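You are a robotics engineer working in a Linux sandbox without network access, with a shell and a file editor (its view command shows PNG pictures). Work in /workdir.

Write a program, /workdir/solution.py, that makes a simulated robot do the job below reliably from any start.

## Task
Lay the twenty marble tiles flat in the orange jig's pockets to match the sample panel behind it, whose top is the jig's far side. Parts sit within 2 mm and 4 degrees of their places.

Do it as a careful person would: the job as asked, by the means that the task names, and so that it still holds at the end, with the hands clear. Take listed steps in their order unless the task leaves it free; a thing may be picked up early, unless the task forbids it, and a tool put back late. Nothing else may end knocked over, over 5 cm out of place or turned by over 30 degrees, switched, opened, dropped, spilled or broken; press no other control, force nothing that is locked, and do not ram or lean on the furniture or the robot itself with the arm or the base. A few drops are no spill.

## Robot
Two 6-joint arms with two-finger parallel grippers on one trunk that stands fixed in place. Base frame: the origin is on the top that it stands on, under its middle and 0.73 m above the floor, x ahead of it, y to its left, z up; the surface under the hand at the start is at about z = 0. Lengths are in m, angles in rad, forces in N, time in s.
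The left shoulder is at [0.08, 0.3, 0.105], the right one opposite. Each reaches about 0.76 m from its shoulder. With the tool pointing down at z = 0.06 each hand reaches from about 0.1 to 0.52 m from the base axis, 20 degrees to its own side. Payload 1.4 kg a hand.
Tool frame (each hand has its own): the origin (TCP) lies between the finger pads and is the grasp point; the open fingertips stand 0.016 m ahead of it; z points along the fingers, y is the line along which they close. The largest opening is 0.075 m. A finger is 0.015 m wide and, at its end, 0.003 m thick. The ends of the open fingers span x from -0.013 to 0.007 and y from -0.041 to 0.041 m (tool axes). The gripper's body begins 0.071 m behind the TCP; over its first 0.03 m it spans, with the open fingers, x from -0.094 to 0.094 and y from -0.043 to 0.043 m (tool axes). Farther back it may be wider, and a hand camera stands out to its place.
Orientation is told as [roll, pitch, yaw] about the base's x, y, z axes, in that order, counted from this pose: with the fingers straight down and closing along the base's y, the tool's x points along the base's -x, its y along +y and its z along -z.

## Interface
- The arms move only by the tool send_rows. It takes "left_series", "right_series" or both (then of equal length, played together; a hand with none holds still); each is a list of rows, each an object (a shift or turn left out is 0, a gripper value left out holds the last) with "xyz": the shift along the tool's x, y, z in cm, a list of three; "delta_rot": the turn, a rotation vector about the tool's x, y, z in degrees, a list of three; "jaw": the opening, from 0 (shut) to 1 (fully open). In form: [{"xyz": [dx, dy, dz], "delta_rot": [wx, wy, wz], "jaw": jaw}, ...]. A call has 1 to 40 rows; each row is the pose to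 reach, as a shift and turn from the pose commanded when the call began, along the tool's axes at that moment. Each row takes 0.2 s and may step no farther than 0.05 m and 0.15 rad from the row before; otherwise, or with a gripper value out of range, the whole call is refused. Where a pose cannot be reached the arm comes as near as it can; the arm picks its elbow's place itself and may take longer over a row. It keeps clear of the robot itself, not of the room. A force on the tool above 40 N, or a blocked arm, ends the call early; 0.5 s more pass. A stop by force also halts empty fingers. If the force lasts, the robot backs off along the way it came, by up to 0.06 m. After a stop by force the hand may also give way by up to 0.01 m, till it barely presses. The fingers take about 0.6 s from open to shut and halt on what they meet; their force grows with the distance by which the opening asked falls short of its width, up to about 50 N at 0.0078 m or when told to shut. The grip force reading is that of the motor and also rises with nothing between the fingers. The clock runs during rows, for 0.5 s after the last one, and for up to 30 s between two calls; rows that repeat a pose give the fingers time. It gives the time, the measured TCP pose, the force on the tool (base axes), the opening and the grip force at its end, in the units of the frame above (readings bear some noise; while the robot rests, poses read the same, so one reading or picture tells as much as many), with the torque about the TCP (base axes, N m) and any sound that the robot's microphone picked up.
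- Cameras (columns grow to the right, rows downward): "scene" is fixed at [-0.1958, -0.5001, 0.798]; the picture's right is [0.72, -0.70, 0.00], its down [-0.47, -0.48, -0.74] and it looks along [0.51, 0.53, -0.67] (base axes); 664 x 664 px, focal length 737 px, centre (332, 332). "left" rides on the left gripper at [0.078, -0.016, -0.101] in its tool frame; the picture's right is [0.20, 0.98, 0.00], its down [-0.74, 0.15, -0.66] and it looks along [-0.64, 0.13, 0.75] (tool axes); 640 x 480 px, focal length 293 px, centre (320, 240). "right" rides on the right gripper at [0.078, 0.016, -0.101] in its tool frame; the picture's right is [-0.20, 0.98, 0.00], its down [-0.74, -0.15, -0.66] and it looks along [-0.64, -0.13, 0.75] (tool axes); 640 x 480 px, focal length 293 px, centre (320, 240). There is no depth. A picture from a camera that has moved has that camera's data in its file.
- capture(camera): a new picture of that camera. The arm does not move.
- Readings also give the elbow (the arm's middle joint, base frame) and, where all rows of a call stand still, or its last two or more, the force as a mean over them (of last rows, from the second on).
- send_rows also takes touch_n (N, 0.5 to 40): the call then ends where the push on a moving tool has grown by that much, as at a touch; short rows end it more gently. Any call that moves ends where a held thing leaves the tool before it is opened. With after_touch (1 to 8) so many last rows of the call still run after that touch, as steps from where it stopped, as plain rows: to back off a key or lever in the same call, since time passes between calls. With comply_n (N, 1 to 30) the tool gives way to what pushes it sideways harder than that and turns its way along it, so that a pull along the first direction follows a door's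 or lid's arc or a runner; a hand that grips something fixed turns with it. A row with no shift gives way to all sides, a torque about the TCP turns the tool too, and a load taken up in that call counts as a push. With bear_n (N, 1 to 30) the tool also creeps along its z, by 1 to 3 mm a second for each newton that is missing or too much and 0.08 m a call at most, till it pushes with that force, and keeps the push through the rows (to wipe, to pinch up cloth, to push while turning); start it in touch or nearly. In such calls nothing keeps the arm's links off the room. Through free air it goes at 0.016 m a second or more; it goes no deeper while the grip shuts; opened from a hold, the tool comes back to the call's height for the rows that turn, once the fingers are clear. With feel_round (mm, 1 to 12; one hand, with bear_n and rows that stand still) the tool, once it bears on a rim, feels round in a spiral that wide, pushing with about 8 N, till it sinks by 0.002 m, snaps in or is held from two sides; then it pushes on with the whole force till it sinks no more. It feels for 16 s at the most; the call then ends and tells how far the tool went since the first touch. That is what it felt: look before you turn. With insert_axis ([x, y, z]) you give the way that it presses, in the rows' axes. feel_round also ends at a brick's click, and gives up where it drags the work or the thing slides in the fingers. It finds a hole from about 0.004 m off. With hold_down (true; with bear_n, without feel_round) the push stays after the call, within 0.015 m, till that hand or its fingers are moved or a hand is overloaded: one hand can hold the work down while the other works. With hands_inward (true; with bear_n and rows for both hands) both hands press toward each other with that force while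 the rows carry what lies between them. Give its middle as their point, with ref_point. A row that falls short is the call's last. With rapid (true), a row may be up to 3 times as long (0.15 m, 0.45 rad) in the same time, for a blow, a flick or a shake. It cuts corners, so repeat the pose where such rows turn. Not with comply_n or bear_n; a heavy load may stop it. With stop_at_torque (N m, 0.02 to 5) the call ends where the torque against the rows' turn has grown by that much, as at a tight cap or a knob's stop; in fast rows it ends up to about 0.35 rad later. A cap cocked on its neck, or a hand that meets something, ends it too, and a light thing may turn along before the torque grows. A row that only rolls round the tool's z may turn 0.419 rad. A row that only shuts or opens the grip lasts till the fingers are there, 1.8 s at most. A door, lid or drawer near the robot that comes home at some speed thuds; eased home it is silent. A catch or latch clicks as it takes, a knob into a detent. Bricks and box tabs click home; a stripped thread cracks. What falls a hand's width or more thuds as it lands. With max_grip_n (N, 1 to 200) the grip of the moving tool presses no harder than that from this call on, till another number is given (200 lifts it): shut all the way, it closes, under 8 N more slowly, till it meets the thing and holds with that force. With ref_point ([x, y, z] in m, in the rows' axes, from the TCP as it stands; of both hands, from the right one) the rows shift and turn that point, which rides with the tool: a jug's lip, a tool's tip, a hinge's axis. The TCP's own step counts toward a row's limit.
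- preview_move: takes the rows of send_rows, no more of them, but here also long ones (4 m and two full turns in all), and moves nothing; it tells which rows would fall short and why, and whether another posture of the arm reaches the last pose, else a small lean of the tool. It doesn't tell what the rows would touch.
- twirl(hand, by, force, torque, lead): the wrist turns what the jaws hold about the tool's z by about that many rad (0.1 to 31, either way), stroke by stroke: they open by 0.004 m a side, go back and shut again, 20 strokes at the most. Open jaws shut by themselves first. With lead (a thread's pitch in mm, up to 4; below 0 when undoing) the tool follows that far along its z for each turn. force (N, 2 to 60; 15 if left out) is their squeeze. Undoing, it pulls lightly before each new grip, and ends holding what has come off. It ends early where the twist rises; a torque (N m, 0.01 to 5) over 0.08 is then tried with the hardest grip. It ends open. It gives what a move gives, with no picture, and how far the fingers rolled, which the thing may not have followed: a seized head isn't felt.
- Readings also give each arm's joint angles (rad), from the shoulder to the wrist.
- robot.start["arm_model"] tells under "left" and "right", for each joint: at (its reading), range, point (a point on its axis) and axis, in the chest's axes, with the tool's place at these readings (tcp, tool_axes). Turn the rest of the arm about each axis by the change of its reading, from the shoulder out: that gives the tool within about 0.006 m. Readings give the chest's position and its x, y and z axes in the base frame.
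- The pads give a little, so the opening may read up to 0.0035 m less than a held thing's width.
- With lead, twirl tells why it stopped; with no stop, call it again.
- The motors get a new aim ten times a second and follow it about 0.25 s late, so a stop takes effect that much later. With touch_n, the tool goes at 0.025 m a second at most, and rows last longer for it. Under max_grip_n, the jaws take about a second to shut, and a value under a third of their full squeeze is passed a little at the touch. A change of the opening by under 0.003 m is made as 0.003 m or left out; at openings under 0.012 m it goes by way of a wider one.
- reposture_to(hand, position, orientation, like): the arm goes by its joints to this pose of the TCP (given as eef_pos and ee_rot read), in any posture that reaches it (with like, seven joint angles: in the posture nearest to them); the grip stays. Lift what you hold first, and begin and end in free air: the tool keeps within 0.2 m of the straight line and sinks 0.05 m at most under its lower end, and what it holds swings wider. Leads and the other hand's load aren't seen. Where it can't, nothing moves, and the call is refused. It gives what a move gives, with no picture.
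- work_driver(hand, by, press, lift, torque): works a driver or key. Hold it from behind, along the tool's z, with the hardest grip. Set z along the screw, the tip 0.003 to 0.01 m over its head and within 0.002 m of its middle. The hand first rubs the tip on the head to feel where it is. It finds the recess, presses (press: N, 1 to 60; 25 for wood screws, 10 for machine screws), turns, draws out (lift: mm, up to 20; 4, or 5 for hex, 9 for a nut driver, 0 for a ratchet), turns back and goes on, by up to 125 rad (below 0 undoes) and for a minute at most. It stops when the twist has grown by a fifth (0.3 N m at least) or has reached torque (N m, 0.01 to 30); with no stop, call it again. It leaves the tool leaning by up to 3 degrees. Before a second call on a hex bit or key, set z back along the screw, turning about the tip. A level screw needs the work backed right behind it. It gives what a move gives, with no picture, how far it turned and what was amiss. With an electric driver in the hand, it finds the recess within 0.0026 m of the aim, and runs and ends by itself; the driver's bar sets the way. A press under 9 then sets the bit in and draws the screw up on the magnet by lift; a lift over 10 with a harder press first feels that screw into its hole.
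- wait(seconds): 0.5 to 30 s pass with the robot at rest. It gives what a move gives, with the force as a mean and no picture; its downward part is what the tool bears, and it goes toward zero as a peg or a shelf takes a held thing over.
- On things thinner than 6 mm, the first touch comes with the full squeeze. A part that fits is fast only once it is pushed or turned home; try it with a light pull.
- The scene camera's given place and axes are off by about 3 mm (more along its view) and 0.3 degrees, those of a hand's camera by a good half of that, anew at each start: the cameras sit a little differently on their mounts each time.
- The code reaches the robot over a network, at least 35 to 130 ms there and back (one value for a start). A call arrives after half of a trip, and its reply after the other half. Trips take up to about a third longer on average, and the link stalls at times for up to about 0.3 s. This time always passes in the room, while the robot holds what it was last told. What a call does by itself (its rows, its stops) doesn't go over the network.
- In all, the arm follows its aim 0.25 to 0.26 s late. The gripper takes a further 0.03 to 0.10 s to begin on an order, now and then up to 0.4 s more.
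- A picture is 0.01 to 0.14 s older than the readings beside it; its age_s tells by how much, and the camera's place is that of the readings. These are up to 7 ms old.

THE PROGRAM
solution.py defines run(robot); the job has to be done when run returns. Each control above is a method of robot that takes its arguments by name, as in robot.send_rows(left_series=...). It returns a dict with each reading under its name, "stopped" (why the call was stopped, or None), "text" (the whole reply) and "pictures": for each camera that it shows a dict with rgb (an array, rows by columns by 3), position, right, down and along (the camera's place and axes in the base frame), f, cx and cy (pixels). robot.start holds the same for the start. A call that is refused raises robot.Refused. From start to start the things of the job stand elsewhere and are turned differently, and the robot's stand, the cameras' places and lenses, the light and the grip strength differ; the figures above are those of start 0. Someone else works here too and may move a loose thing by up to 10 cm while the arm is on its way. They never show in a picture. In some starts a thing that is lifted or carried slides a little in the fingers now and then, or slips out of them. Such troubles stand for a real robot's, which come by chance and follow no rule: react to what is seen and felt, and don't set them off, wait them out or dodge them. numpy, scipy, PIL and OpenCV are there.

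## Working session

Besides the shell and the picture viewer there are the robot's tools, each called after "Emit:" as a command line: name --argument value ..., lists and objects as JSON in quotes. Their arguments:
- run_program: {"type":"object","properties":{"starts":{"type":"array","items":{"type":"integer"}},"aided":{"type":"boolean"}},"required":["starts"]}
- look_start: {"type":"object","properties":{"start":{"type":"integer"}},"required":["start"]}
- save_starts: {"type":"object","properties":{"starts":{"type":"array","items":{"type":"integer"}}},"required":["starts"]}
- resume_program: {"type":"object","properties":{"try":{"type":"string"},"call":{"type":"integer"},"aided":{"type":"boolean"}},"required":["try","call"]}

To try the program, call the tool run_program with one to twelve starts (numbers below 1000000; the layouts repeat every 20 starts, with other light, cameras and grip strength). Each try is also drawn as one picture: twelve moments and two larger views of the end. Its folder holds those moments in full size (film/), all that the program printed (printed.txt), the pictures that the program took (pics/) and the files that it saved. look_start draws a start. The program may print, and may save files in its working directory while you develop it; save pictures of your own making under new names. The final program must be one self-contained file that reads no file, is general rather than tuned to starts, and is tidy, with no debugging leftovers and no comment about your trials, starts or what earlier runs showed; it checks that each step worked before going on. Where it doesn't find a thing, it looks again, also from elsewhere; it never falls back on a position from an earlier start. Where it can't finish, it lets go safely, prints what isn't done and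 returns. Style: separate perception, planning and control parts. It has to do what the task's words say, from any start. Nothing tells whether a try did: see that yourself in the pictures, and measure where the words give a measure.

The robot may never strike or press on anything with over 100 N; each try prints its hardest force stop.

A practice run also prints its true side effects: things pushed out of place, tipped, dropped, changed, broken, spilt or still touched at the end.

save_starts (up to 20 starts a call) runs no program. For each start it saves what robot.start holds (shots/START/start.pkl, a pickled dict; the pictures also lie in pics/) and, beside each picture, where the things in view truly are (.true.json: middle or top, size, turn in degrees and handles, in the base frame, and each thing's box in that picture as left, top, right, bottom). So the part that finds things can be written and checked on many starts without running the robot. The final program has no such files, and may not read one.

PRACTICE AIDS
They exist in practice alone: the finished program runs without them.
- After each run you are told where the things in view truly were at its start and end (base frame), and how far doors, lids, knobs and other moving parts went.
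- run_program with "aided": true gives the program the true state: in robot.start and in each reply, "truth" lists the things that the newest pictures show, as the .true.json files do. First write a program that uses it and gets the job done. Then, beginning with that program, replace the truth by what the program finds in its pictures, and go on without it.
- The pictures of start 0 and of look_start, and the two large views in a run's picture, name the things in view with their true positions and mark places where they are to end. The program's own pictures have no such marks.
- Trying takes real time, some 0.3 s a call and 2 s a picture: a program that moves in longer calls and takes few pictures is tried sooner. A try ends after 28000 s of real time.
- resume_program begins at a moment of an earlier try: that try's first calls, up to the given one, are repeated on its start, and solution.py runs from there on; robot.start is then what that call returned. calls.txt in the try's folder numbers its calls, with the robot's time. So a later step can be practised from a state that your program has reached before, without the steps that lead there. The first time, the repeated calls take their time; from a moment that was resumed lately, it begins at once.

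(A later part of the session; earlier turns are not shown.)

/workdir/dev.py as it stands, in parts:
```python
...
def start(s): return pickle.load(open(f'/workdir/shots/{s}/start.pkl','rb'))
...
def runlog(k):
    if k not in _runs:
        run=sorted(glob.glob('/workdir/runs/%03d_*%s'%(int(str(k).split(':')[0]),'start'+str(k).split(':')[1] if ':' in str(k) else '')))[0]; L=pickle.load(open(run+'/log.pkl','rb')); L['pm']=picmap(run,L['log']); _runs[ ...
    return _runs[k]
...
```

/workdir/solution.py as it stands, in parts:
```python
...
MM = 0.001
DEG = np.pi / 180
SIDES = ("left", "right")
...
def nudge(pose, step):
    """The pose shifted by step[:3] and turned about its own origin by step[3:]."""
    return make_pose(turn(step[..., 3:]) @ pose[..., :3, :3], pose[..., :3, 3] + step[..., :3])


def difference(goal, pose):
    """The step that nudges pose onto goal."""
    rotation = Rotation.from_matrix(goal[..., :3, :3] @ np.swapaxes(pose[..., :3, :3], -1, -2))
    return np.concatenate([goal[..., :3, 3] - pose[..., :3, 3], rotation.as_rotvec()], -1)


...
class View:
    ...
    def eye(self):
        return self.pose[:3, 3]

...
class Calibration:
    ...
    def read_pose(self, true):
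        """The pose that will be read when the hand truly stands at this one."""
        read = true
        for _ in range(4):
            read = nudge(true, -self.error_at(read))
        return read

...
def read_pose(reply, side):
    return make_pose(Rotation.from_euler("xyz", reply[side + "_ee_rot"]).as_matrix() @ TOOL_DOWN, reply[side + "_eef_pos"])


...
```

View /workdir/v/a.png

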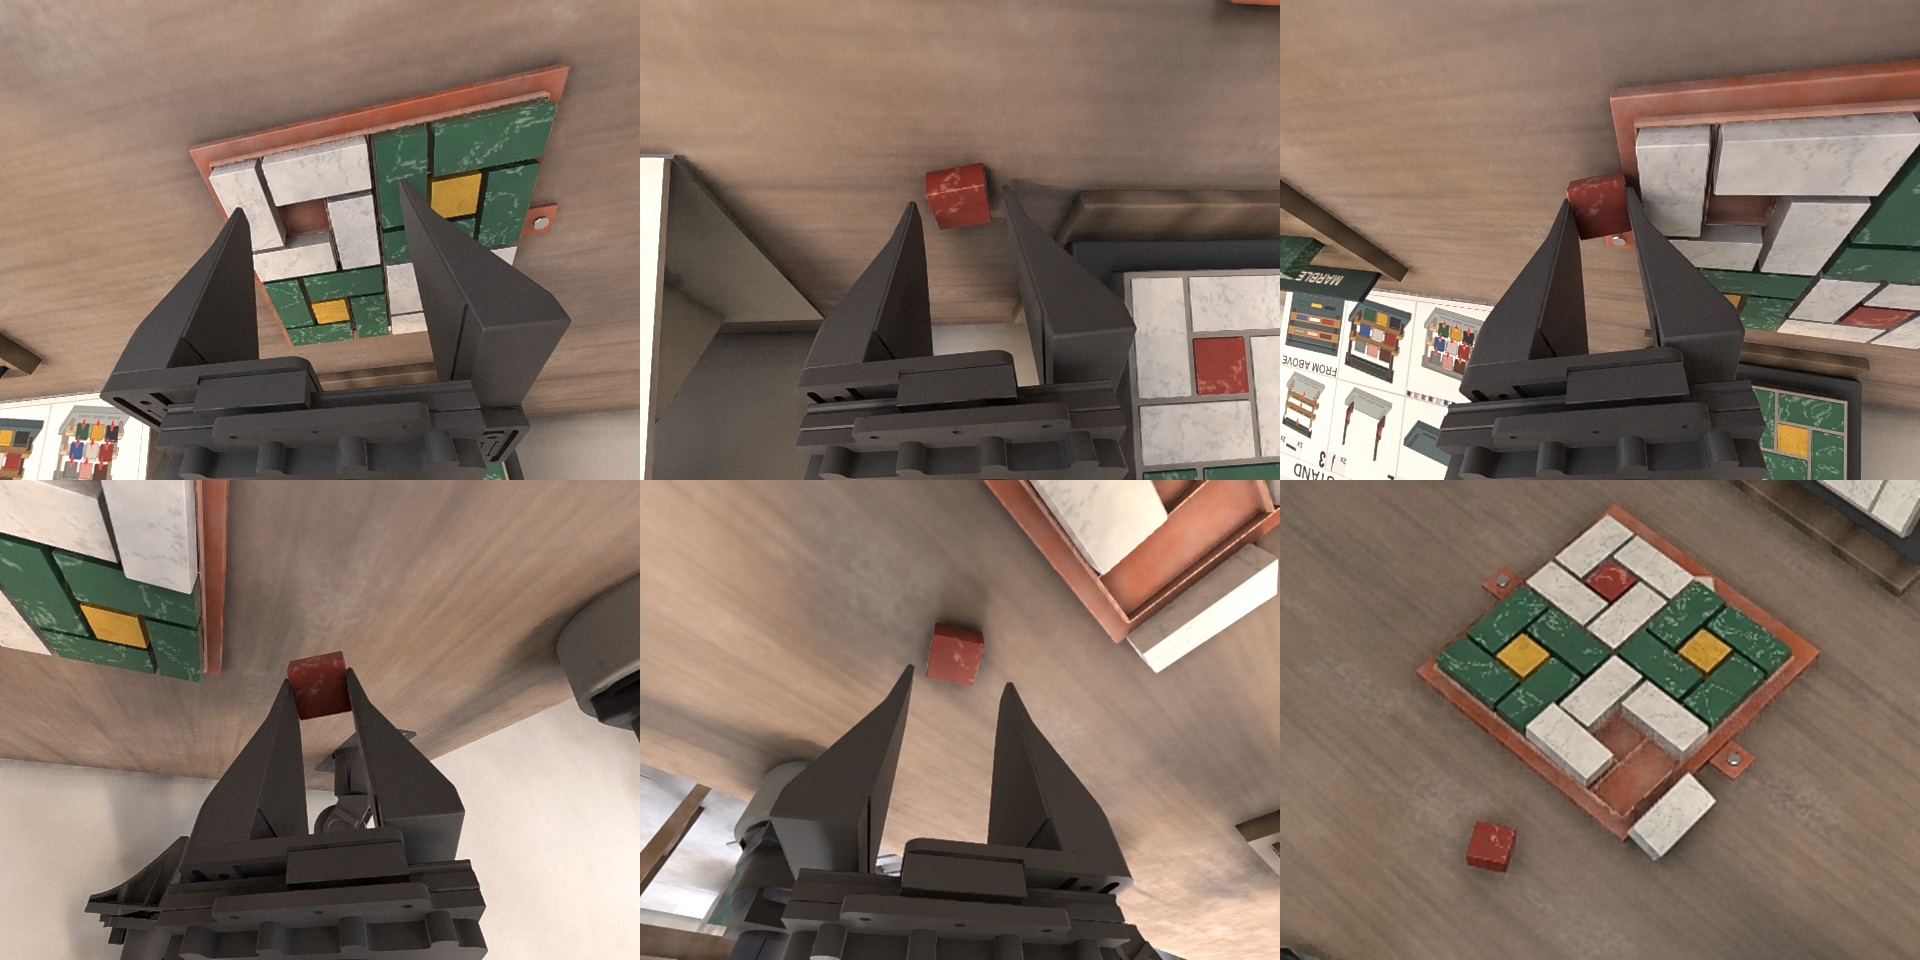

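```bash
cd /workdir; cat parts/e_plan.py; cat parts/c_calib.py
```

```text
# ======================================================================================
# Planning
# ======================================================================================

POCKET_DEPTH = 3.6 * MM
FINGER_ROOM = 7 * MM
RAKE_OPENING, RAKE_DEPTH, DRAG_LENGTH = 12 * MM, 10 * MM, 60 * MM
RELAY_COST, DRAG_COST, HOPELESS = 5.0, 14.0, 45.0
QUARTER_TURNS = np.arange(4) * np.pi / 2
SMALL_TILTS, ALL_TILTS = np.arange(-20, 21, 5) * DEG, np.arange(-45, 46, 5) * DEG

Move = namedtuple("Move", "side tile grasp pocket by_rim")
Drag = namedtuple("Drag", "side tile rake shift")


def tool_poses(tile, yaws, tilts, depths):
    """Tool poses in a tile's frame, by yaw and tilt, with the fingertips so deep under its top."""
    rotation = turn_z(yaws[:, None]) @ turn_y(tilts) @ TOOL_DOWN
    return make_pose(rotation, np.multiply.outer(tile.half[2] - depths, [0, 0, 1]) - rotation @ [0, 0, TIP])


def rim_grasps(tile):
    """A tile that goes into the jig is held by its top rim, so that the fingers stay above its neighbours."""
    return tool_poses(tile, QUARTER_TURNS, SMALL_TILTS, POCKET_DEPTH)


def deep_grasps(tile):
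    """Firm grasps for cramped places; the fingers may close a little askew, which turns the tile."""
    yaws = np.add.outer(QUARTER_TURNS, np.array([-10, 0, 10]) * DEG).ravel()
    return tool_poses(tile, yaws, ALL_TILTS, 11 * MM - TIP_HALF_WIDTH * np.abs(np.sin(ALL_TILTS)))


def level_grasps(tile):
    """Grasps that close level on a tile that lies anyhow, by heading and then by place, depth and tilt."""
    axes = [axis for axis, length in zip(tile.pose[:3, :3].T, tile.size) if length > TILE_HEIGHT and abs(axis[2]) < 0.72]
    headings = make_pose(turn_z(np.add.outer([np.arctan2(y, x) for x, y, _ in axes], QUARTER_TURNS[1::2]).ravel()), [*tile.xy, 0])
    tips = list(itertools.product(np.arange(-15, 16, 5) * MM, [0], tile.corners()[:, 2].max() - np.arange(3, 22, 1.5) * MM))
    tools = make_pose(turn_y(SMALL_TILTS[::2]) @ TOOL_DOWN, np.array(tips)[:, None]) @ make_pose(position=(0, 0, -TIP))
    return inverse(tile.pose) @ headings[:, None] @ tools.reshape(-1, 4, 4)


def hold_cost(tile, grasps):
    """The cost of pads that cover little of the tile, meet it off its middle, or can't put it down flat."""
    pad = np.array(list(itertools.product((-4 * MM, 0, 4 * MM), (-1, 1), TIP - np.arange(0.5, 8) * MM)))
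    inside = np.array([tile.distance(apply(tile.pose @ turned, pad * [1, grip_width(tile, turned[0]) / 2 - 5 * MM, 1])) < 0
                       for turned in grasps])
    cover = np.minimum(inside[..., pad[:, 1] < 0].mean(-1), inside[..., pad[:, 1] > 0].mean(-1))
    slant = np.arccos(np.clip(np.abs(grasps[..., tile.half.argmin(), 2]), 0, 1))
    offset = np.linalg.norm(apply(tile.pose @ grasps, [0, 0, TIP])[..., :2] - tile.xy, axis=-1)
    return 3 * penalty(cover, 0.25, 0.9) + (slant / (30 * DEG)) ** 2 + (offset / (10 * MM)) ** 2


def nips(tile):
    """Poses in which the closing fingertips pass just over a laid tile's top."""
    return tool_poses(tile, QUARTER_TURNS, ALL_TILTS, -1.3 * MM - TIP_HALF_WIDTH * np.abs(np.sin(ALL_TILTS)))


def rakes(tile, heading, back):
    """Poses for shifting a tile along this heading, with the fingertips level with its top and so far behind its middle."""
    angles = itertools.product(range(0, 360, 15), (10, 25, 35, 45, 52, 60), range(0, 360, 45))
    poses = make_pose(Rotation.from_euler("ZYZ", list(angles), degrees=True).as_matrix() @ TOOL_DOWN)
    points = finger_points(RAKE_OPENING)
    ahead, aside, up = np.moveaxis(apply(poses, points), -1, 0)
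    low = up < up.min(1, keepdims=True) + 4 * MM
    poses[:, :3, 3] = np.c_[-back - ahead.max(1, where=low, initial=-1), -aside.mean(1, where=low), tile.half[2] - up.min(1)]
    return make_pose(turn_z(heading)) @ poses[points[up.argmin(1), 2] > TIP - MM]


def grip_width(tile, grasp):
    return tile.size[np.abs(grasp[:3, 1]).argmax()]


def penalty(value, least, ample):
    """Nothing for an ample value, rising to two at the least one, and endless below that."""
    return np.where(value < least, np.inf, 2 * np.clip((ample - value) / (ample - least), 0, 1) ** 2)


def cheapest(choices):
    """Of pairs of a cost and a choice, the cheapest choice that isn't hopeless, or None."""
    return min((pair for pair in choices if pair[0] < HOPELESS), key=lambda pair: pair[0], default=(0, None))[1]


def lowest(poses, points):
    return apply(poses, points)[..., 2].min(-1)


def folded_pose(side, swing, radius=0.22, height=0.13):
    """A pose with the arm drawn in and swung to this angle."""
    return make_pose(turn_z(swing), ARM_BASES[side] * [1, 1, 0]) @ make_pose(TOOL_DOWN, (radius, 0, height))


class Planner:
    """Chooses moves, grasps, viewpoints and routes. Costs are endless for what can't be done."""

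    def __init__(self, bench, hands):
        self.bench, self.hands = bench, hands
        self.shunned, self.caution = [], 1.0
        self.parking = {side: self.parking_pose(side) for side in SIDES}

    def narrow_margins(self):
        """Makes do with less room to spare from now on; False if it does so already."""
        before, self.caution = self.caution, 0.25
        return self.caution < before

    # ---- Costs of poses

    def body_gap(self, side, poses, other):
        """How far the arm stays from the fixtures, the tiles' tops, the mast, itself and the other arm at its pose."""
        arm = arm_spheres(side, poses)
        moving, hand = arm[..., MOVING_SPHERES, :], arm[..., HAND_SPHERES, :]
        gaps = [(box.distance(moving[..., :3]) - moving[..., 3]).min(-1) for box in self.bench.fixtures]
        gaps += [sphere_gap(moving, MAST), sphere_gap(hand, arm[..., UPPER_ARM_SPHERES, :]) + 5 * MM,
                 sphere_gap(moving, arm_spheres(other_side(side), other)) - 15 * MM,
                 (hand[..., 2] - hand[..., 3] - self.bench.headroom(hand[..., :2])).min(-1) + 5 * MM]
        return np.min(gaps, axis=0)

    def margins(self, side, poses):
        """How far the joints stay from their stops, truly and as read, and the hand from the arms' bases."""
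        true = joint_angles(side, poses)
        read = true - self.hands[side].calibration.joint_offsets()
        return np.minimum(joint_margin(true), joint_margin(read)), base_gap(side, joint_axes(side, read)[2])

    def reach_cost(self, side, poses):
        joints, bases = self.margins(side, poses)
        return penalty(joints, 0.04 * self.caution, 0.2) + penalty(bases, 3 * MM * self.caution, 18 * MM)

    def pose_cost(self, side, poses):
        cost = self.reach_cost(side, poses)
        within = np.isfinite(cost)
        if within.any():
            gaps = self.body_gap(side, poses[within], self.parking[other_side(side)])
            cost[within] += penalty(gaps, 5 * MM * self.caution, 30 * MM)
        for pose in (pose for whose, pose in self.shunned if whose == side):
            cost += 6 * np.exp(-np.sum(((poses - pose)[..., :3, :] / [0.4, 0.4, 0.4, 0.04]) ** 2, axis=(-1, -2)))
        return cost

    def work_cost(self, side, poses, rough=False):
        """The cost of coming straight down to these poses; a rough one heeds the joints alone."""
        cost = self.reach_cost if rough else self.pose_cost
        tilts = np.arccos(np.clip(-poses[..., 2, 2], -1, 1))
        return np.maximum(cost(side, poses), cost(side, raised(poses, 0.03))) + (tilts / (17 * DEG)) ** 2

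    def finger_cost(self, tile, grasps):
        """The cost of the open fingers' nearness to other things, for grasps that are grouped by heading."""
        solids = [other for other in self.bench.tiles(tile) if np.linalg.norm(other.xy - tile.xy) < 0.12]
        solids += self.bench.fixtures + jig_boxes(self.bench.jig)
        points = np.array([apply(tile.pose @ turned, finger_points(grip_width(tile, turned[0]) + 2 * FINGER_ROOM))
                           for turned in grasps])
        return penalty(np.min([box.distance(points).min(-1) for box in solids], axis=0), 0.5 * MM, 5 * MM)

    def grasp_cost(self, tile, grasps):
        """The cost of taking the tile with these grasps, for each side."""
        skew = np.arccos(np.clip(np.abs(grasps[..., :3, 1]).max(-1), 0, 1))
        costs = np.array([self.work_cost(side, tile.pose @ grasps) for side in SIDES])
        return costs + self.finger_cost(tile, grasps) + (skew / (10 * DEG)) ** 2

    def pocket_cost(self, pocket):
        """The cost of laying this pocket's tile, for each side and rim grasp."""
        tile = self.bench.proper_tile(pocket)
        return np.array([self.work_cost(side, tile.alike(tile.pose)[:, None, None] @ rim_grasps(tile)).min(0) for side in SIDES])

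    # ---- Moves

    def next_move(self, active):
        """The best move or drag that brings a tile from the bench toward an empty pocket, or None."""
        moves, free = [], [pocket for pocket in self.bench.empty_pockets() if not self.bench.is_covered(pocket)]
        for colour in TILE_SIZES:
            tiles = [tile for tile in self.bench.loose if tile.colour == colour and not tile.is_stray]
            pockets = [pocket for pocket in free if self.bench.pattern[pocket] == colour]
            if tiles and pockets:
                laying = {pocket: self.pocket_cost(pocket) for pocket in pockets}
                table = [self.moves_of(tile, laying) for tile in tiles]
                chosen = linear_sum_assignment(np.minimum([[cost for cost, _ in row] for row in table], 1e3))
                moves += [table[row][column] for row, column in zip(*chosen)]
        if all(cost > DRAG_COST for cost, _ in moves):
            moves += [self.drag_of(move.tile) for _, move in moves]
        return cheapest((cost + 1.5 * (move.side != active), move) for cost, move in moves if move)

    def moves_of(self, tile, laying):
        """For each pocket, the cost of the best move of this tile toward it, and that move."""
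        rim, deep = rim_grasps(tile), deep_grasps(tile)
        by_rim, by_deep = self.grasp_cost(tile, rim), self.grasp_cost(tile, deep)
        moves = []
        for pocket, costs in laying.items():
            relay = RELAY_COST + np.minimum(costs.min((1, 2), keepdims=True), 1) + costs.min()
            ways = (by_rim + costs, rim), (by_deep + relay, deep), (by_rim + relay + 2, rim)
            cost, grasps = min(ways, key=lambda way: way[0].min())
            side, quarter, tilt = np.unravel_index(cost.argmin(), cost.shape)
            length = np.linalg.norm(tile.xy - self.bench.proper_tile(pocket).xy)
            moves.append((cost.min() + 3 * length ** 2, Move(SIDES[side], tile, grasps[quarter, tilt], pocket, grasps is rim)))
        return moves

    def next_rescue(self):
        """The best move that takes up a stray tile, the upper ones first, or None."""
        moves = []
        for tile in self.bench.strays():
            grasps = level_grasps(tile)
            cost = self.grasp_cost(tile, grasps) + hold_cost(tile, grasps)
            side, heading, best = np.unravel_index(cost.argmin(), cost.shape)
            pockets = [pocket for pocket in self.bench.empty_pockets() + POCKETS if self.bench.pattern[pocket] == tile.colour]
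            moves.append((cost.min() - tile.pose[2, 3] / MM, Move(SIDES[side], tile, grasps[heading, best], pockets[0], False)))
        return cheapest(moves)

    def best_nip(self, tile, lengthwise):
        """The best nip along or across a laid tile: its cost, the side and the pose."""
        local = nips(tile)[int(lengthwise)::2].reshape(-1, 4, 4)
        costs = np.array([self.work_cost(side, tile.pose @ local) for side in SIDES])
        side, best = np.unravel_index(costs.argmin(), costs.shape)
        return costs.min(), SIDES[side], local[best]

    def rake_cost(self, poses, solids):
        """The cost of these poses for each side, given that the fingers sink from there among these solids."""
        costs = np.array([self.work_cost(side, poses) for side in SIDES])
        within = np.isfinite(costs).any(0)
        points = apply(raised(poses[within], -RAKE_DEPTH), finger_points(RAKE_OPENING + FINGER_ROOM))
        costs[:, within] += penalty(np.min([box.distance(points).min(-1) for box in solids], axis=0), 1 * MM, 8 * MM)
        return costs

    def drag_of(self, tile):
        """The cost of the best drag of a tile that is hard to take, to where it is easier, and that drag.

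        Fingertips that reach down behind the tile are surer of it than ones that only press on its top.
        """
        if self.grasp_cost(tile, deep_grasps(tile)).min() < DRAG_COST - RELAY_COST:
            return np.inf, None
        solids = self.bench.tiles(tile) + self.bench.fixtures + jig_boxes(self.bench.jig)[1:]
        best = np.inf, None
        for heading in np.arange(0, 360, 45) * DEG:
            way = turn_z(heading)[:, 0]
            path = tile.pose @ make_pose(position=np.outer(np.linspace(0.15, 1, 8), DRAG_LENGTH * way))
            there, swept = tile.moved_to(path[-1], None), apply(path, probes(tile.size)[2])
            if not self.bench.is_open(there.xy) or any(box.distance(swept).min() < 2 * MM for box in solids):
                continue
            before, after = np.linalg.norm([tile.xy, there.xy] - self.bench.jig[:2, 3], axis=1)
            gain = min(self.grasp_cost(there, deep_grasps(there)).min(), 15) + 60 * (after - before) + 6 * abs(way[0] * way[1])
            for back, doubt in ((np.abs(way) @ tile.half + 4 * MM, 4), (0, 14)):
                local = rakes(tile, heading, back)
                costs = np.maximum(*(self.rake_cost(place @ local, solids) for place in (tile.pose, there.pose)))
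                side, chosen = np.unravel_index(costs.argmin(), costs.shape)
                cost = DRAG_COST + (costs.min() + gain + doubt) / 2
                best = min(best, (cost, Drag(SIDES[side], tile, local[chosen], DRAG_LENGTH * way)), key=lambda entry: entry[0])
        return best

    def laying_cost(self, hand, places):
        """The cost of laying the held tile at these poses in the jig, as it now lies between the fingers."""
        poses = places @ inverse(hand.load.pose)
        return np.where(lowest(poses, finger_points(hand.opening)) < LAID_TOP - 8 * MM, np.inf, self.work_cost(hand.side, poses))

    def pocket_place(self, hand, pocket):
        """The pose in the pocket at which the held tile can best be laid, or None."""
        places = hand.load.alike(pocket_pose(self.bench.jig, pocket))
        cost = self.laying_cost(hand, places)
        return places[cost.argmin()] if cost.min() < 6 + RELAY_COST else None

    def ground_place(self, hand, pocket):
        """The pose on free ground from which the held tile can best go on to the pocket, or None.

        A tile that is held on its edge is tipped so far that it falls flat.
        """
        spots, room = self.bench.free_spots()
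        tips = turn(np.outer([0, -44, 44, -136, 136], hand.load.pose[1, :3]) * DEG)
        tilts = np.arccos(np.clip(-tips[:, 2] @ hand.load.pose[2, :3], -1, 1))
        turns = (turn_z(np.arange(0, 360, 20)[:, None] * DEG) @ tips[tilts <= min(tilts[0], 52 * DEG)]).reshape(-1, 3, 3)
        heights = np.abs(turns[:, 2]) @ hand.load.half
        places = make_pose(turns, spots[:, None] + np.outer(heights, [0, 0, 1])).reshape(-1, 4, 4)
        cost = penalty(room, 35 * MM, 55 * MM) + 8 * np.sum((spots - pocket_pose(self.bench.jig, pocket)[:3, 3]) ** 2, axis=1)
        cost = np.add.outer(cost, 12 * (turns[:, 2, 2] < 0.99)).ravel()
        laying, rim = np.minimum(self.pocket_cost(pocket), 3 * RELAY_COST), rim_grasps(hand.load)

        def ranked(chosen, rough):
            total = cost[chosen] + self.work_cost(hand.side, places[chosen] @ inverse(hand.load.pose), rough)
            chosen, total = chosen[np.isfinite(total)], total[np.isfinite(total)]
            level = make_pose(turn_z(yaw_of(places[chosen])), places[chosen, :3, 3])
            picks = np.array([self.work_cost(side, level[:, None, None] @ rim, rough) for side in SIDES])
            return chosen[np.argsort(total + (picks + laying[:, None]).min((0, 2, 3)).clip(0, 30))]

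        order = ranked(np.arange(len(places)), rough=True)
        batches = (ranked(order[first:first + 300], rough=False) for first in range(0, len(order), 300))
        return next((places[batch[0]] for batch in batches if len(batch)), None)

    # ---- Where to stand and look

    def parking_pose(self, side):
        poses = folded_pose(side, OUTWARD[side] * np.arange(70, -21, -10) * DEG)
        gaps = self.body_gap(side, poses, folded_pose(other_side(side), 0.0))
        return poses[np.argmax(np.minimum(gaps, 40 * MM))]

    def viewpoint(self, sides, target, distance, direction=(0, 0, -1), tried=()):
        """A side and a tool pose whose camera sees the target, along direction and unlike the tried views; or None."""
        yaws, tilts = np.arange(0, 360, 15) * DEG, np.arange(-60, 21, 10) * DEG
        rotations = (turn_z(yaws[:, None]) @ turn_y(tilts) @ TOOL_DOWN).reshape(-1, 3, 3)
        best = np.inf, None
        for side, stretch in itertools.product(sides, (1, 1.25, 1.5)):
            hand = self.hands[side]
            ray = hand.mount[:3, :3] @ turn_x(17 * DEG)[:, 2]
            poses = make_pose(rotations, target - rotations @ (hand.mount[:3, 3] + stretch * distance * ray))
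            cost = self.pose_cost(side, poses) + 4 * (1 - rotations @ ray @ direction) + 2 * (stretch - 1)
            cost += penalty(lowest(poses, finger_points(MAX_OPENING)) - self.carry_height(), 0, 20 * MM)
            cost += np.linalg.norm(poses[:, :3, 3] - hand.pose[:3, 3], axis=1)
            for eye in tried:
                cost += 3 * np.exp(-np.sum((apply(poses, hand.mount[:3, 3]) - eye) ** 2, axis=1) / (0.5 * distance) ** 2)
            if cost.min() < best[0]:
                best = cost.min(), (side, poses[cost.argmin()])
        return best[1]

    # ---- Routes

    def carry_height(self):
        return max([LAID_TOP] + [tile.corners()[:, 2].max() for tile in self.bench.loose]) + 14 * MM

    def hover(self, hand, pose):
        """The pose raised, if need be, till the load and the fingers at any opening clear all tiles."""
        outline = np.concatenate([hand.outline(), finger_points(MAX_OPENING)])
        return raised(pose, max(self.carry_height() - lowest(pose, outline), 0))

    def route(self, hand, goal):
        """Poses that lead to the goal by way of the joints, clear of everything; None if there is no such way."""
        side, outline = hand.side, hand.outline()
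        start, end = joint_angles(side, hand.pose), joint_angles(side, goal)
        ways = [[start, end]]
        for radius, height in ((0.3, 0.07), (0.22, 0.1), (0.3, 0.18)):
            def drawn_in(swing, twist):
                return np.r_[joint_angles(side, folded_pose(side, swing, radius, height))[:5], twist]
            ways += [[start, drawn_in(*(start + end)[[0, 5]] / 2), end], [start, drawn_in(*start[[0, 5]]), end],
                     [start, drawn_in(*end[[0, 5]]), end], [start, drawn_in(*start[[0, 5]]), drawn_in(*end[[0, 5]]), end]]
        best = 0.0, None
        for way in ways:
            poses = joint_axes(side, np.concatenate([np.linspace(a, b, 30) for a, b in zip(way, way[1:])]))[2]
            heights = lowest(poses, outline)
            level = np.linspace(heights[0], heights[-1], len(poses))
            poses = raised(poses, (level if len(way) == 2 else np.maximum(level, heights)) - heights)
            joints, bases = self.margins(side, poses)
            joint_gaps = np.interp(joints, (-0.3, 0, 0.05), (-15 * MM, 2 * MM, 28 * MM))
            gaps = np.min([self.body_gap(side, poses, self.hands[other_side(side)].pose), bases + 10 * MM, joint_gaps]
                          + [box.distance(apply(poses, outline)).min(-1) for box in self.bench.fixtures], axis=0)
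            wanted = np.clip(min(gaps[0], gaps[-1]) - 2 * MM, -0.02, 0.025)
            if gaps.min() >= wanted:
                return poses
            if gaps.min() > best[0]:
                best = gaps.min(), poses
        return best[1]


# ---- Where the hands truly are -------------------------------------------------------

class Calibration:
    """A Kalman filter for the error between a hand's read pose and its true one.

    The state holds the joints' offsets, their sag under gravity, offsets of the arm's base and of the
    tool, the play of the first joint, and a local remainder that fades as the arm moves on.
    """

    BASE, LOCAL = slice(10, 12), slice(-6, None)
    LOCAL_SPREAD = spread(1.2 * MM, 1.2 * MM, 1.0 * MM, 0.2 * DEG, 0.2 * DEG, 0.2 * DEG)
    STEP_SPREAD = spread(0.25 * MM, 0.25 * MM, 0.2 * MM, 0.06 * DEG, 0.06 * DEG, 0.06 * DEG)
    PLAY = 0.0022

    def __init__(self, side, read):
        self.side, self.read, self.slack = side, read, 0.0
        joints, sags = [1.5 * DEG] * 6, [0.04, 0.04, 0.08, 0.08]
        base, tool = [3 * MM, 3 * MM, 2 * MM] + [0.3 * DEG] * 3, [1.5 * MM] * 3 + [0.5 * DEG] * 3
        self.covariance = spread(*joints, *sags, *base, *tool, 0.5, *np.sqrt(np.diag(self.LOCAL_SPREAD)))
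        self.state = np.zeros(len(self.covariance))
        self.state[-7] = 1.0

    def slopes(self, read, slack):
        points, axes, _ = joint_axes(self.side, joint_angles(self.side, read))
        joints = np.c_[np.cross(axes, read[:3, 3] - points), axes].T
        weight = apply(read, WRIST_IN_TOOL * [0.6, 0, 0.6])
        torques = np.sum(axes * np.cross(weight - points, [0, 0, -1]), axis=1)
        return np.c_[joints, (joints * torques)[:, 1:5], carried_step(ARM_BASES[self.side], read[:3, 3]),
                     np.kron(np.eye(2), read[:3, :3]), joints[:, 0] * slack, np.eye(6)]

    def slack_at(self, read):
        swung = joint_angles(self.side, read)[0] - joint_angles(self.side, self.read)[0]
        return np.clip(self.slack - swung, -self.PLAY, self.PLAY)

    def fading(self, read):
        step = difference(read, self.read)
        return np.exp(-np.linalg.norm(step[:3]) / 0.25 - np.linalg.norm(step[3:]) / 2.0)

    def error_at(self, read):
        state = self.state.copy()
        state[self.LOCAL] *= self.fading(read)
        return self.slopes(read, self.slack_at(read)) @ state

    def true_pose(self, read):
        return nudge(read, self.error_at(read))

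    def read_pose(self, true):
        """The pose that will be read when the hand truly stands at this one."""
        read = true
        for _ in range(4):
            read = nudge(true, -self.error_at(read))
        return read

    def joint_offsets(self):
        """About how much larger the joints' angles for a true pose are than their readings will be."""
        angles = np.array([joint_angles(self.side, self.read)[0], 0.6, 1.5, 1.1, 0, 0])
        return joint_angles(self.side, self.true_pose(joint_axes(self.side, angles)[2])) - angles

    def doubt_base(self, shift):
        """Allows for a jig, and so a whole world, that may be so far from where it seemed."""
        self.covariance[self.BASE, self.BASE] += spread(shift, shift)

    @property
    def base_shift(self):
        return self.state[self.BASE].copy()

    def shift_world(self, shift):
        self.state[self.BASE] += shift

    def follow(self, read):
        """Takes note that the hand has moved."""
        keep = np.ones(len(self.state))
        keep[self.LOCAL] = self.fading(read)
        self.state *= keep
        self.covariance *= np.outer(keep, keep)
        self.covariance[self.LOCAL, self.LOCAL] += (1 - keep[-1] ** 2) * self.LOCAL_SPREAD + self.STEP_SPREAD
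        self.slack, self.read = self.slack_at(read), read

    def expect(self, mount):
        """The camera's likely pose, its covariance and how it depends on the state."""
        tool = self.true_pose(self.read)
        camera = tool @ mount
        slopes = carried_step(tool[:3, 3], camera[:3, 3]) @ self.slopes(self.read, self.slack)
        return camera, slopes @ self.covariance @ slopes.T, slopes

    def learn(self, mount, view):
        """Takes over the camera pose that a fit has drawn from the expected one and a picture."""
        _, covariance, slopes = self.expect(mount)
        gain = self.covariance @ slopes.T @ np.linalg.inv(covariance)
        for _ in range(3):
            self.state += gain @ difference(view.pose, self.true_pose(self.read) @ mount)
        self.covariance -= gain @ (covariance - view.covariance) @ gain.T
        self.covariance = (self.covariance + self.covariance.T) / 2
```

```bash
cd /workdir; cat parts/[a-z]_*.py > solution.py; tail -3 solution.py
```

```text
    finally:
        _say('END cpu', round(_time.process_time() - t0))
        pickle.dump(dict(start=rec.start, log=rec.log, states=_D['states']), open('log.pkl', 'wb'))
```

Emit:
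run_program --starts '[78]' --aided true

```text
start 78: the program ran to its end; ended at 924 s after 559 calls; force stops 0; side effects: none; picture: runs/033_start78/film.png
truly, at the start (base frame, m): white marble tile middle [0.196, -0.07, 0.008], turned -90.0 degrees; white marble tile middle [0.373, -0.238, 0.008], turned -74.0 degrees; green marble tile middle [0.285, 0.366, 0.008], turned -100.0 degrees; red marble square middle [0.485, 0.354, 0.008], turned -85.0 degrees; white marble tile middle [0.178, 0.204, 0.008], turned -66.0 degrees; yellow marble square middle [0.448, -0.078, 0.008], turned 25.0 degrees; green marble tile middle [0.337, 0.35, 0.008], turned -96.0 degrees; white marble tile middle [0.122, -0.164, 0.008], turned 136.0 degrees; green marble tile middle [0.222, 0.344, 0.008], turned -116.0 degrees; green marble tile middle [0.345, 0.231, 0.008], turned -100.0 degrees; green marble tile middle [0.373, -0.147, 0.008], turned -100.0 degrees; white marble tile middle [0.275, -0.091, 0.008], turned -163.0 degrees; white marble tile middle [0.439, -0.256, 0.008], turned -78.0 degrees; yellow marble square middle [0.483, 0.194, 0.008], turned -48.0 degrees; green marble tile middle [0.231, 0.228, 0.008], turned -92.0 degrees; red marble square middle [0.537, -0.121, 0.008], turned -165.0 degrees
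truly, at the end (base frame, m): white marble tile middle [0.378, 0.066, 0.016], turned 0.0 degrees; white marble tile middle [0.288, -0.026, 0.016], turned 180.0 degrees; green marble tile middle [0.318, 0.125, 0.016], turned 180.0 degrees; green marble tile middle [0.378, -0.026, 0.016], turned 0.0 degrees; red marble square middle [0.393, 0.095, 0.016], turned 90.0 degrees; white marble tile middle [0.364, 0.11, 0.016], turned -90.0 degrees; yellow marble square middle [0.392, 0.005, 0.016], turned 0.0 degrees; green marble tile middle [0.334, 0.081, 0.016], turned 90.0 degrees; white marble tile middle [0.272, 0.02, 0.016], turned 90.0 degrees; green marble tile middle [0.273, 0.111, 0.016], turned 90.0 degrees; green marble tile middle [0.363, 0.02, 0.016], turned 90.0 degrees; green marble tile middle [0.423, -0.011, 0.016], turned -90.0 degrees; white marble tile middle [0.423, 0.081, 0.016], turned -90.0 degrees; white marble tile middle [0.333, -0.011, 0.016], turned -90.0 degrees; yellow marble square middle [0.303, 0.096, 0.016], turned 180.0 degrees; green marble tile middle [0.288, 0.066, 0.016], turned 180.0 degrees
 meas 0 loose 1 held 0.96/0.71 [-0.5, -0.0, 0.4, -0.1, 3.0, 0.2]
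[502 808s]   ease from [-0.1, 0.1, 7.8, -0.0, 0.2, -0.1]
[503 813s]   eased True [0.4, 0.3, 1.0, 0.2, -0.1, -0.0]
[507 817s]    look inn [-0.0, -0.7, -0.1, -0.0, -0.0, -0.0] jig 595/0.98 meas 0 loose 1 
[507 817s]   laid 19 seating 3.8 [-0.0, -0.4, 0.0, 0.0, 0.0, 0.0]
[507 817s] PICK right red [27, 27, 15] [0.537, -0.118, 0.007] yaw 15 tilt 0 w 27 tilt 15 rim True pocket 19
[509 821s]    look inn [-0.3, -0.0, 0.5, -0.0, 0.0, -0.0] jig 0/0.00 meas 0 loose 1 
[509 821s] SETBACK a red tile isn't where it was
Setback: a red tile isn't where it was
[509 821s] SEARCH []
[511 828s]    look inn [-0.0, -0.0, -0.0, -0.0, 0.0, -0.0] jig 401/0.99 meas 1 loose 1 
[511 828s] PICK right red [27, 27, 15] [0.535, -0.118, 0.008] yaw 15 tilt 0 w 27 tilt 20 rim True pocket 19
[513 834s]    look inn [-0.4, -0.1, 0.6, 0.1, -0.2, 0.0] jig 44/1.00 meas 1 loose 1 
[517 838s]    look inn [-0.2, -0.0, -0.1, 0.0, -0.1, 0.0] jig 44/1.00 meas 1 loose 1 
[522 843s]    look inn [0.1, 0.0, -1.0, 0.0, -0.1, -0.0] jig 44/1.00 meas 1 loose 1 
[533 853s]    look inn [-0.2, -0.1, -0.2, 0.1, -0.1, -0.0] jig 44/1.00 meas 1 loose 1 
[537 859s] LAY 19
[539 862s]    look inn [1.1, -0.5, 0.2, 0.1, 0.4, 0.1] jig 856/0.97 meas 0 loose 0 held 0.96/0.55 [-0.9, 0.2, 1.0, -0.2, 0.5, 0.1]
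[544 867s]    look inn [-0.1, 0.0, 0.6, 0.0, 0.1, 0.1] jig 782/0.95 meas 0 loose 0 held 0.97/0.51 [0.3, -0.0, 0.2, -0.1, 0.2, 0.2]
[544 867s]   ease from [0.8, 0.0, 7.0, -0.0, -0.2, -0.1]
[545 872s]   eased True [0.7, 0.6, -0.7, 0.2, -0.2, 0.0]
[549 876s]    look inn [0.1, 0.0, -0.4, -0.0, -0.0, 0.0] jig 922/0.97 meas 0 loose 0 
[549 876s]      doubt 19:+1.4
[549 876s]   laid 20 seating 1.4 [-0.4, 0.0, 0.0, 0.0, 0.0, 1.2]
[549 876s] INSPECT
[551 884s]    look inn [-0.2, -0.1, -0.2, -0.1, -0.1, 0.0] jig 932/0.98 meas 0 loose 0 
[551 884s]      doubt 12:+0.5 0:+2.0 3:+0.9 8:+1.2 14:-0.2 13:+1.2 10:+0.4 11:-1.0 4:+1.2 5:+0.1 1:+2.3 17:+1.2 16:+0.6 7:-1.2 15:-0.1 9:+1.5 6:-0.3 18:+0.9 19:-1.3
[553 894s]    look inn [0.0, 0.0, -0.1, -0.1, 0.3, 0.0] jig 930/0.98 meas 0 loose 0 
[553 894s]      doubt 10:+0.4 11:+0.1 4:+1.8 7:-0.1 19:+1.3
[556 909s]    look inn [-0.8, -0.3, -0.3, 0.2, -0.1, 0.0] jig 932/0.98 meas 0 loose 0 
[556 909s]      doubt 7:+2.2 9:+2.5
[558 919s]    look inn [0.2, 0.1, -0.7, 0.0, -0.0, 0.0] jig 668/0.97 meas 0 loose 0 
[558 919s]   inspected 7 8 9 6 6 7 5 5 9 4 5 5 8 9 3 6 8 8 9 5
All twenty tiles lie in their pockets.
[559 924s] END cpu 137
```

```bash
cd /workdir; cp v/final_030.py solution.py; cat t76.py; cat > t81.py <<'E'
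from dev import *
L=runlog(sys.argv[1]); a,b=int(sys.argv[2]),int(sys.argv[3])
cmd={s:read_pose(L['start'],s) for s in SIDES}
for n,(name,kw,r) in enumerate(L['log'],1):
    if name!='send_rows' or isinstance(r,tuple): continue
    s='left' if 'left_series' in kw else 'right'; rows=kw[s+'_series']
    P=np.array([cmd[s]@nudge(np.eye(4),np.r_[np.array(x['xyz'])/100,np.array(x['delta_rot'])*DEG]) for x in rows]); cmd[s]=P[-1]
    if a<=n<=b:
        rd=read_pose(r,s); d=difference(cmd[s],rd)
        print(n,s,len(rows),'read',(rd[:3,3]/MM).round(1),'lag',(d[:3]/MM).round(1),(d[3:]/DEG).round(1),'F',r[s+'_ft_force'],'w',r[s+'_gripper_width'],'cmd z',(P[:,2,3]/MM).round(0), [k for k in r if 'reach' in k])
E
python t81.py 33 526 545
```

```text
from dev import *
np.set_printoptions(precision=3)
L=runlog(sys.argv[1]); S=sys.argv[2]
for n in range(int(sys.argv[3]),int(sys.argv[4])+1):
    name,kw,r=L['log'][n-1]
    if name=='capture':
        p=r['pictures'][kw['camera']]; print(n,'cap',np.round(p['position'],4),np.round(p['along'],3),p.get('age_s'),[k for k in r if k not in('pictures','truth')][:6]); continue
    print(n,r['time'],len(kw.get(S+'_series',[])),np.array(r[S+'_eef_pos']),np.array(r[S+'_ee_rot']),'F',r[S+'_ft_force'],'T',r[S+'_torque'],r[S+'_joint angles'],r['stopped'])
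526 right 1 read [ 533.5 -125.8   22.6] lag [1.1 0.3 4.1] [ 0.1 -0.4  0.2] F [-3.6, -2.0, -0.6] w 0.0414 cmd z [27.] []
527 right 1 read [ 534.3 -126.2   26.4] lag [0.3 0.7 0.3] [-0.1 -0.2  0.1] F [1.6, 0.9, -0.2] w 0.026 cmd z [27.] []
528 right 1 read [ 533.8 -125.5   26. ] lag [ 0.8 -0.   0.7] [-0.  -0.3  0. ] F [-0.2, 0.1, 0.1] w 0.0409 cmd z [27.] []
529 right 1 read [ 534.1 -125.3   25.3] lag [0.5 0.8 1.6] [-0.  -0.   0.2] F [0.7, 1.1, 0.1] w 0.0409 cmd z [27.] []
530 right 1 read [ 533.9 -124.8   25.5] lag [ 0.5  0.6 -0.2] [-0.2  0.2  0.2] F [0.6, 0.0, -0.2] w 0.0409 cmd z [25.] []
531 right 1 read [ 534.9 -123.9   25. ] lag [-0.6 -0.3 -1.5] [-0.2  0.1  0.2] F [3.1, 1.3, -0.9] w 0.0409 cmd z [24.] []
532 right 1 read [ 534.7 -127.2   21.3] lag [-0.6  0.7  0.8] [-0.1 -0.2  0.2] F [-3.9, -1.6, -1.1] w 0.0409 cmd z [22.] []
534 right 1 read [ 533.  -125.2   20.4] lag [-0.6  0.5  2.8] [-0.2 -0.3  0. ] F [1.5, 0.4, 0.0] w 0.0409 cmd z [23.] []
535 right 1 read [ 532.9 -124.7   23.1] lag [-0.5  0.1  1.8] [-0.2 -0.5 -0.1] F [-1.2, 0.0, -0.6] w 0.0409 cmd z [25.] []
536 right 1 read [ 533.3 -125.4   25.4] lag [-0.9  0.8 -0.5] [-0.1 -0.  -0. ] F [0.6, 0.9, -0.2] w 0.026 cmd z [25.] []
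537 right 7 read [ 532.5 -125.4   61.2] lag [ 0.9 -0.7  3.2] [ 0.1 -0.4 -0.1] F [0.3, 0.1, -0.4] w 0.026 cmd z [30. 36. 43. 49. 56. 62. 64.] []
538 right 12 read [304.2  -2.6  64.8] lag [-1.4  0.5  2.3] [ 0.  -0.5 -0.2] F [-1.2, -0.2, -0.7] w 0.026 cmd z [64. 65. 65. 65. 66. 66. 66. 67. 67. 67. 67. 67.] []
540 right 2 read [302.5  -2.6  57.4] lag [-0.8  1.1  0.8] [ 0.1 -0.3 -0.2] F [1.5, 0.4, 0.3] w 0.026 cmd z [63. 58.] []
541 right 5 read [302.   -0.1  47.2] lag [-0.2 -0.9 -2.7] [-0.2  0.  -0.2] F [1.3, 0.0, -0.1] w 0.026 cmd z [57. 53. 50. 46. 45.] []
542 right 1 read [301.9  -1.1  42.8] lag [ 1.4 -2.1 -1. ] [-0.   0.  -0.2] F [1.2, 1.3, 0.2] w 0.026 cmd z [42.] []
543 right 1 read [303.5  -2.4  42.2] lag [ 1.1 -1.9 -0.2] [0.1 0.1 0. ] F [0.3, 0.0, 0.6] w 0.026 cmd z [42.] []
545 right 16 read [303.2  -2.1  34.3] lag [-0.7 -1.5 -0.7] [-0.2  0.2  0.2] F [0.5, 1.6, 1.1] w 0.026 cmd z [41. 39. 36. 34. 34. 34. 34. 34. 34. 34. 34. 34. 34. 34. 34. 34.] []
```

```bash
cd /workdir; cat > diag.py <<'E'
def run(robot):
    print({k: v for k, v in robot.start.items() if k not in ("pictures", "text", "arm_model", "truth")})
E
ls runs/032_start78
```

```text
calls.txt
film
film.png
pics
printed.txt
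solution.py
```

```bash
cd /workdir; cp diag.py solution.py
```

```text
(no output)
```

Emit:
resume_program --try "032_start78" --call 491 --aided true

```text
start 78: the program ran to its end; ended at 762 s after 0 calls; force stops 0; side effects: wm tile16 is still touched; picture: runs/034_start78/film.png
truly, at the start (base frame, m): white marble tile middle [0.196, -0.07, 0.008], turned -90.0 degrees; white marble tile middle [0.373, -0.238, 0.008], turned -74.0 degrees; green marble tile middle [0.285, 0.366, 0.008], turned -100.0 degrees; red marble square middle [0.485, 0.354, 0.008], turned -85.0 degrees; white marble tile middle [0.178, 0.204, 0.008], turned -66.0 degrees; yellow marble square middle [0.448, -0.078, 0.008], turned 25.0 degrees; green marble tile middle [0.337, 0.35, 0.008], turned -96.0 degrees; white marble tile middle [0.122, -0.164, 0.008], turned 136.0 degrees; green marble tile middle [0.222, 0.344, 0.008], turned -116.0 degrees; green marble tile middle [0.345, 0.231, 0.008], turned -100.0 degrees; green marble tile middle [0.373, -0.147, 0.008], turned -100.0 degrees; white marble tile middle [0.275, -0.091, 0.008], turned -163.0 degrees; white marble tile middle [0.439, -0.256, 0.008], turned -78.0 degrees; yellow marble square middle [0.483, 0.194, 0.008], turned -48.0 degrees; green marble tile middle [0.231, 0.228, 0.008], turned -92.0 degrees; red marble square middle [0.537, -0.121, 0.008], turned -165.0 degrees
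truly, at the end (base frame, m): white marble tile middle [0.378, 0.066, 0.016], turned 0.0 degrees; white marble tile middle [0.288, -0.026, 0.016], turned -180.0 degrees; green marble tile middle [0.318, 0.126, 0.016], turned -180.0 degrees; green marble tile middle [0.378, -0.026, 0.016], turned 0.0 degrees; red marble square middle [0.393, 0.095, 0.016], turned 90.0 degrees; white marble tile middle [0.363, 0.111, 0.016], turned -90.0 degrees; yellow marble square middle [0.393, 0.005, 0.016], turned 1.0 degrees; green marble tile middle [0.333, 0.081, 0.016], turned 90.0 degrees; white marble tile middle [0.272, 0.02, 0.016], turned 90.0 degrees; green marble tile middle [0.272, 0.111, 0.016], turned 90.0 degrees; green marble tile middle [0.363, 0.02, 0.016], turned 89.0 degrees; green marble tile middle [0.423, -0.011, 0.016], turned -90.0 degrees; white marble tile middle [0.424, 0.081, 0.016], turned 90.0 degrees; white marble tile middle [0.333, -0.011, 0.016], turned -90.0 degrees; yellow marble square middle [0.302, 0.095, 0.016], turned -90.0 degrees; green marble tile middle [0.288, 0.066, 0.016], turned -180.0 degrees
{'stopped': None, 'time': 762.0, 'left_eef_pos': [0.2509, 0.412, 0.1304], 'left_ee_rot': [-0.021, -0.014, 0.515], 'left_ft_force': [-0.6, -0.5, 0.5], 'left_torque': [0.0, -0.02, 0.0], 'left_gripper_width': 0.0747, 'left_gripper_force': 0.1, 'left_joint angles': [-0.541, -0.038, 0.0, 1.84, 1.326, 1.55, -0.026], 'left_elbow': [0.069, 0.3049, 0.3692], 'right_eef_pos': [0.5355, -0.1246, 0.0595], 'right_ee_rot': [-0.009, -0.225, 0.213], 'right_ft_force': [1.3, 0.5, -0.8], 'right_torque': [-0.06, 0.02, -0.02], 'right_gripper_width': 0.026, 'right_gripper_force': 18.2, 'right_joint angles': [0.354, 1.152, 0.0, 0.288, 1.48, 1.611, 0.138], 'right_elbow':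 [0.3051, -0.2091, 0.2121], 'right hand out of reach, approached as far as the arm can': 'row 7 (row 7: joint 4 at its end (1 is at the shoulder); short by 0.003 m and 0.0 rad)', "right joints allow a turn about the tool's z of": [0.0, -0.349], 'chest position': [0.0, 0.0002, 0.1049], 'chest axes': [[1.0, 0.0, 0.0], [0.0, 1.0, 0.0], [0.0, 0.0, 1.0]]}
```

```bash
cd /workdir; cp v/final_030.py solution.py
```

```text
(no output)
```

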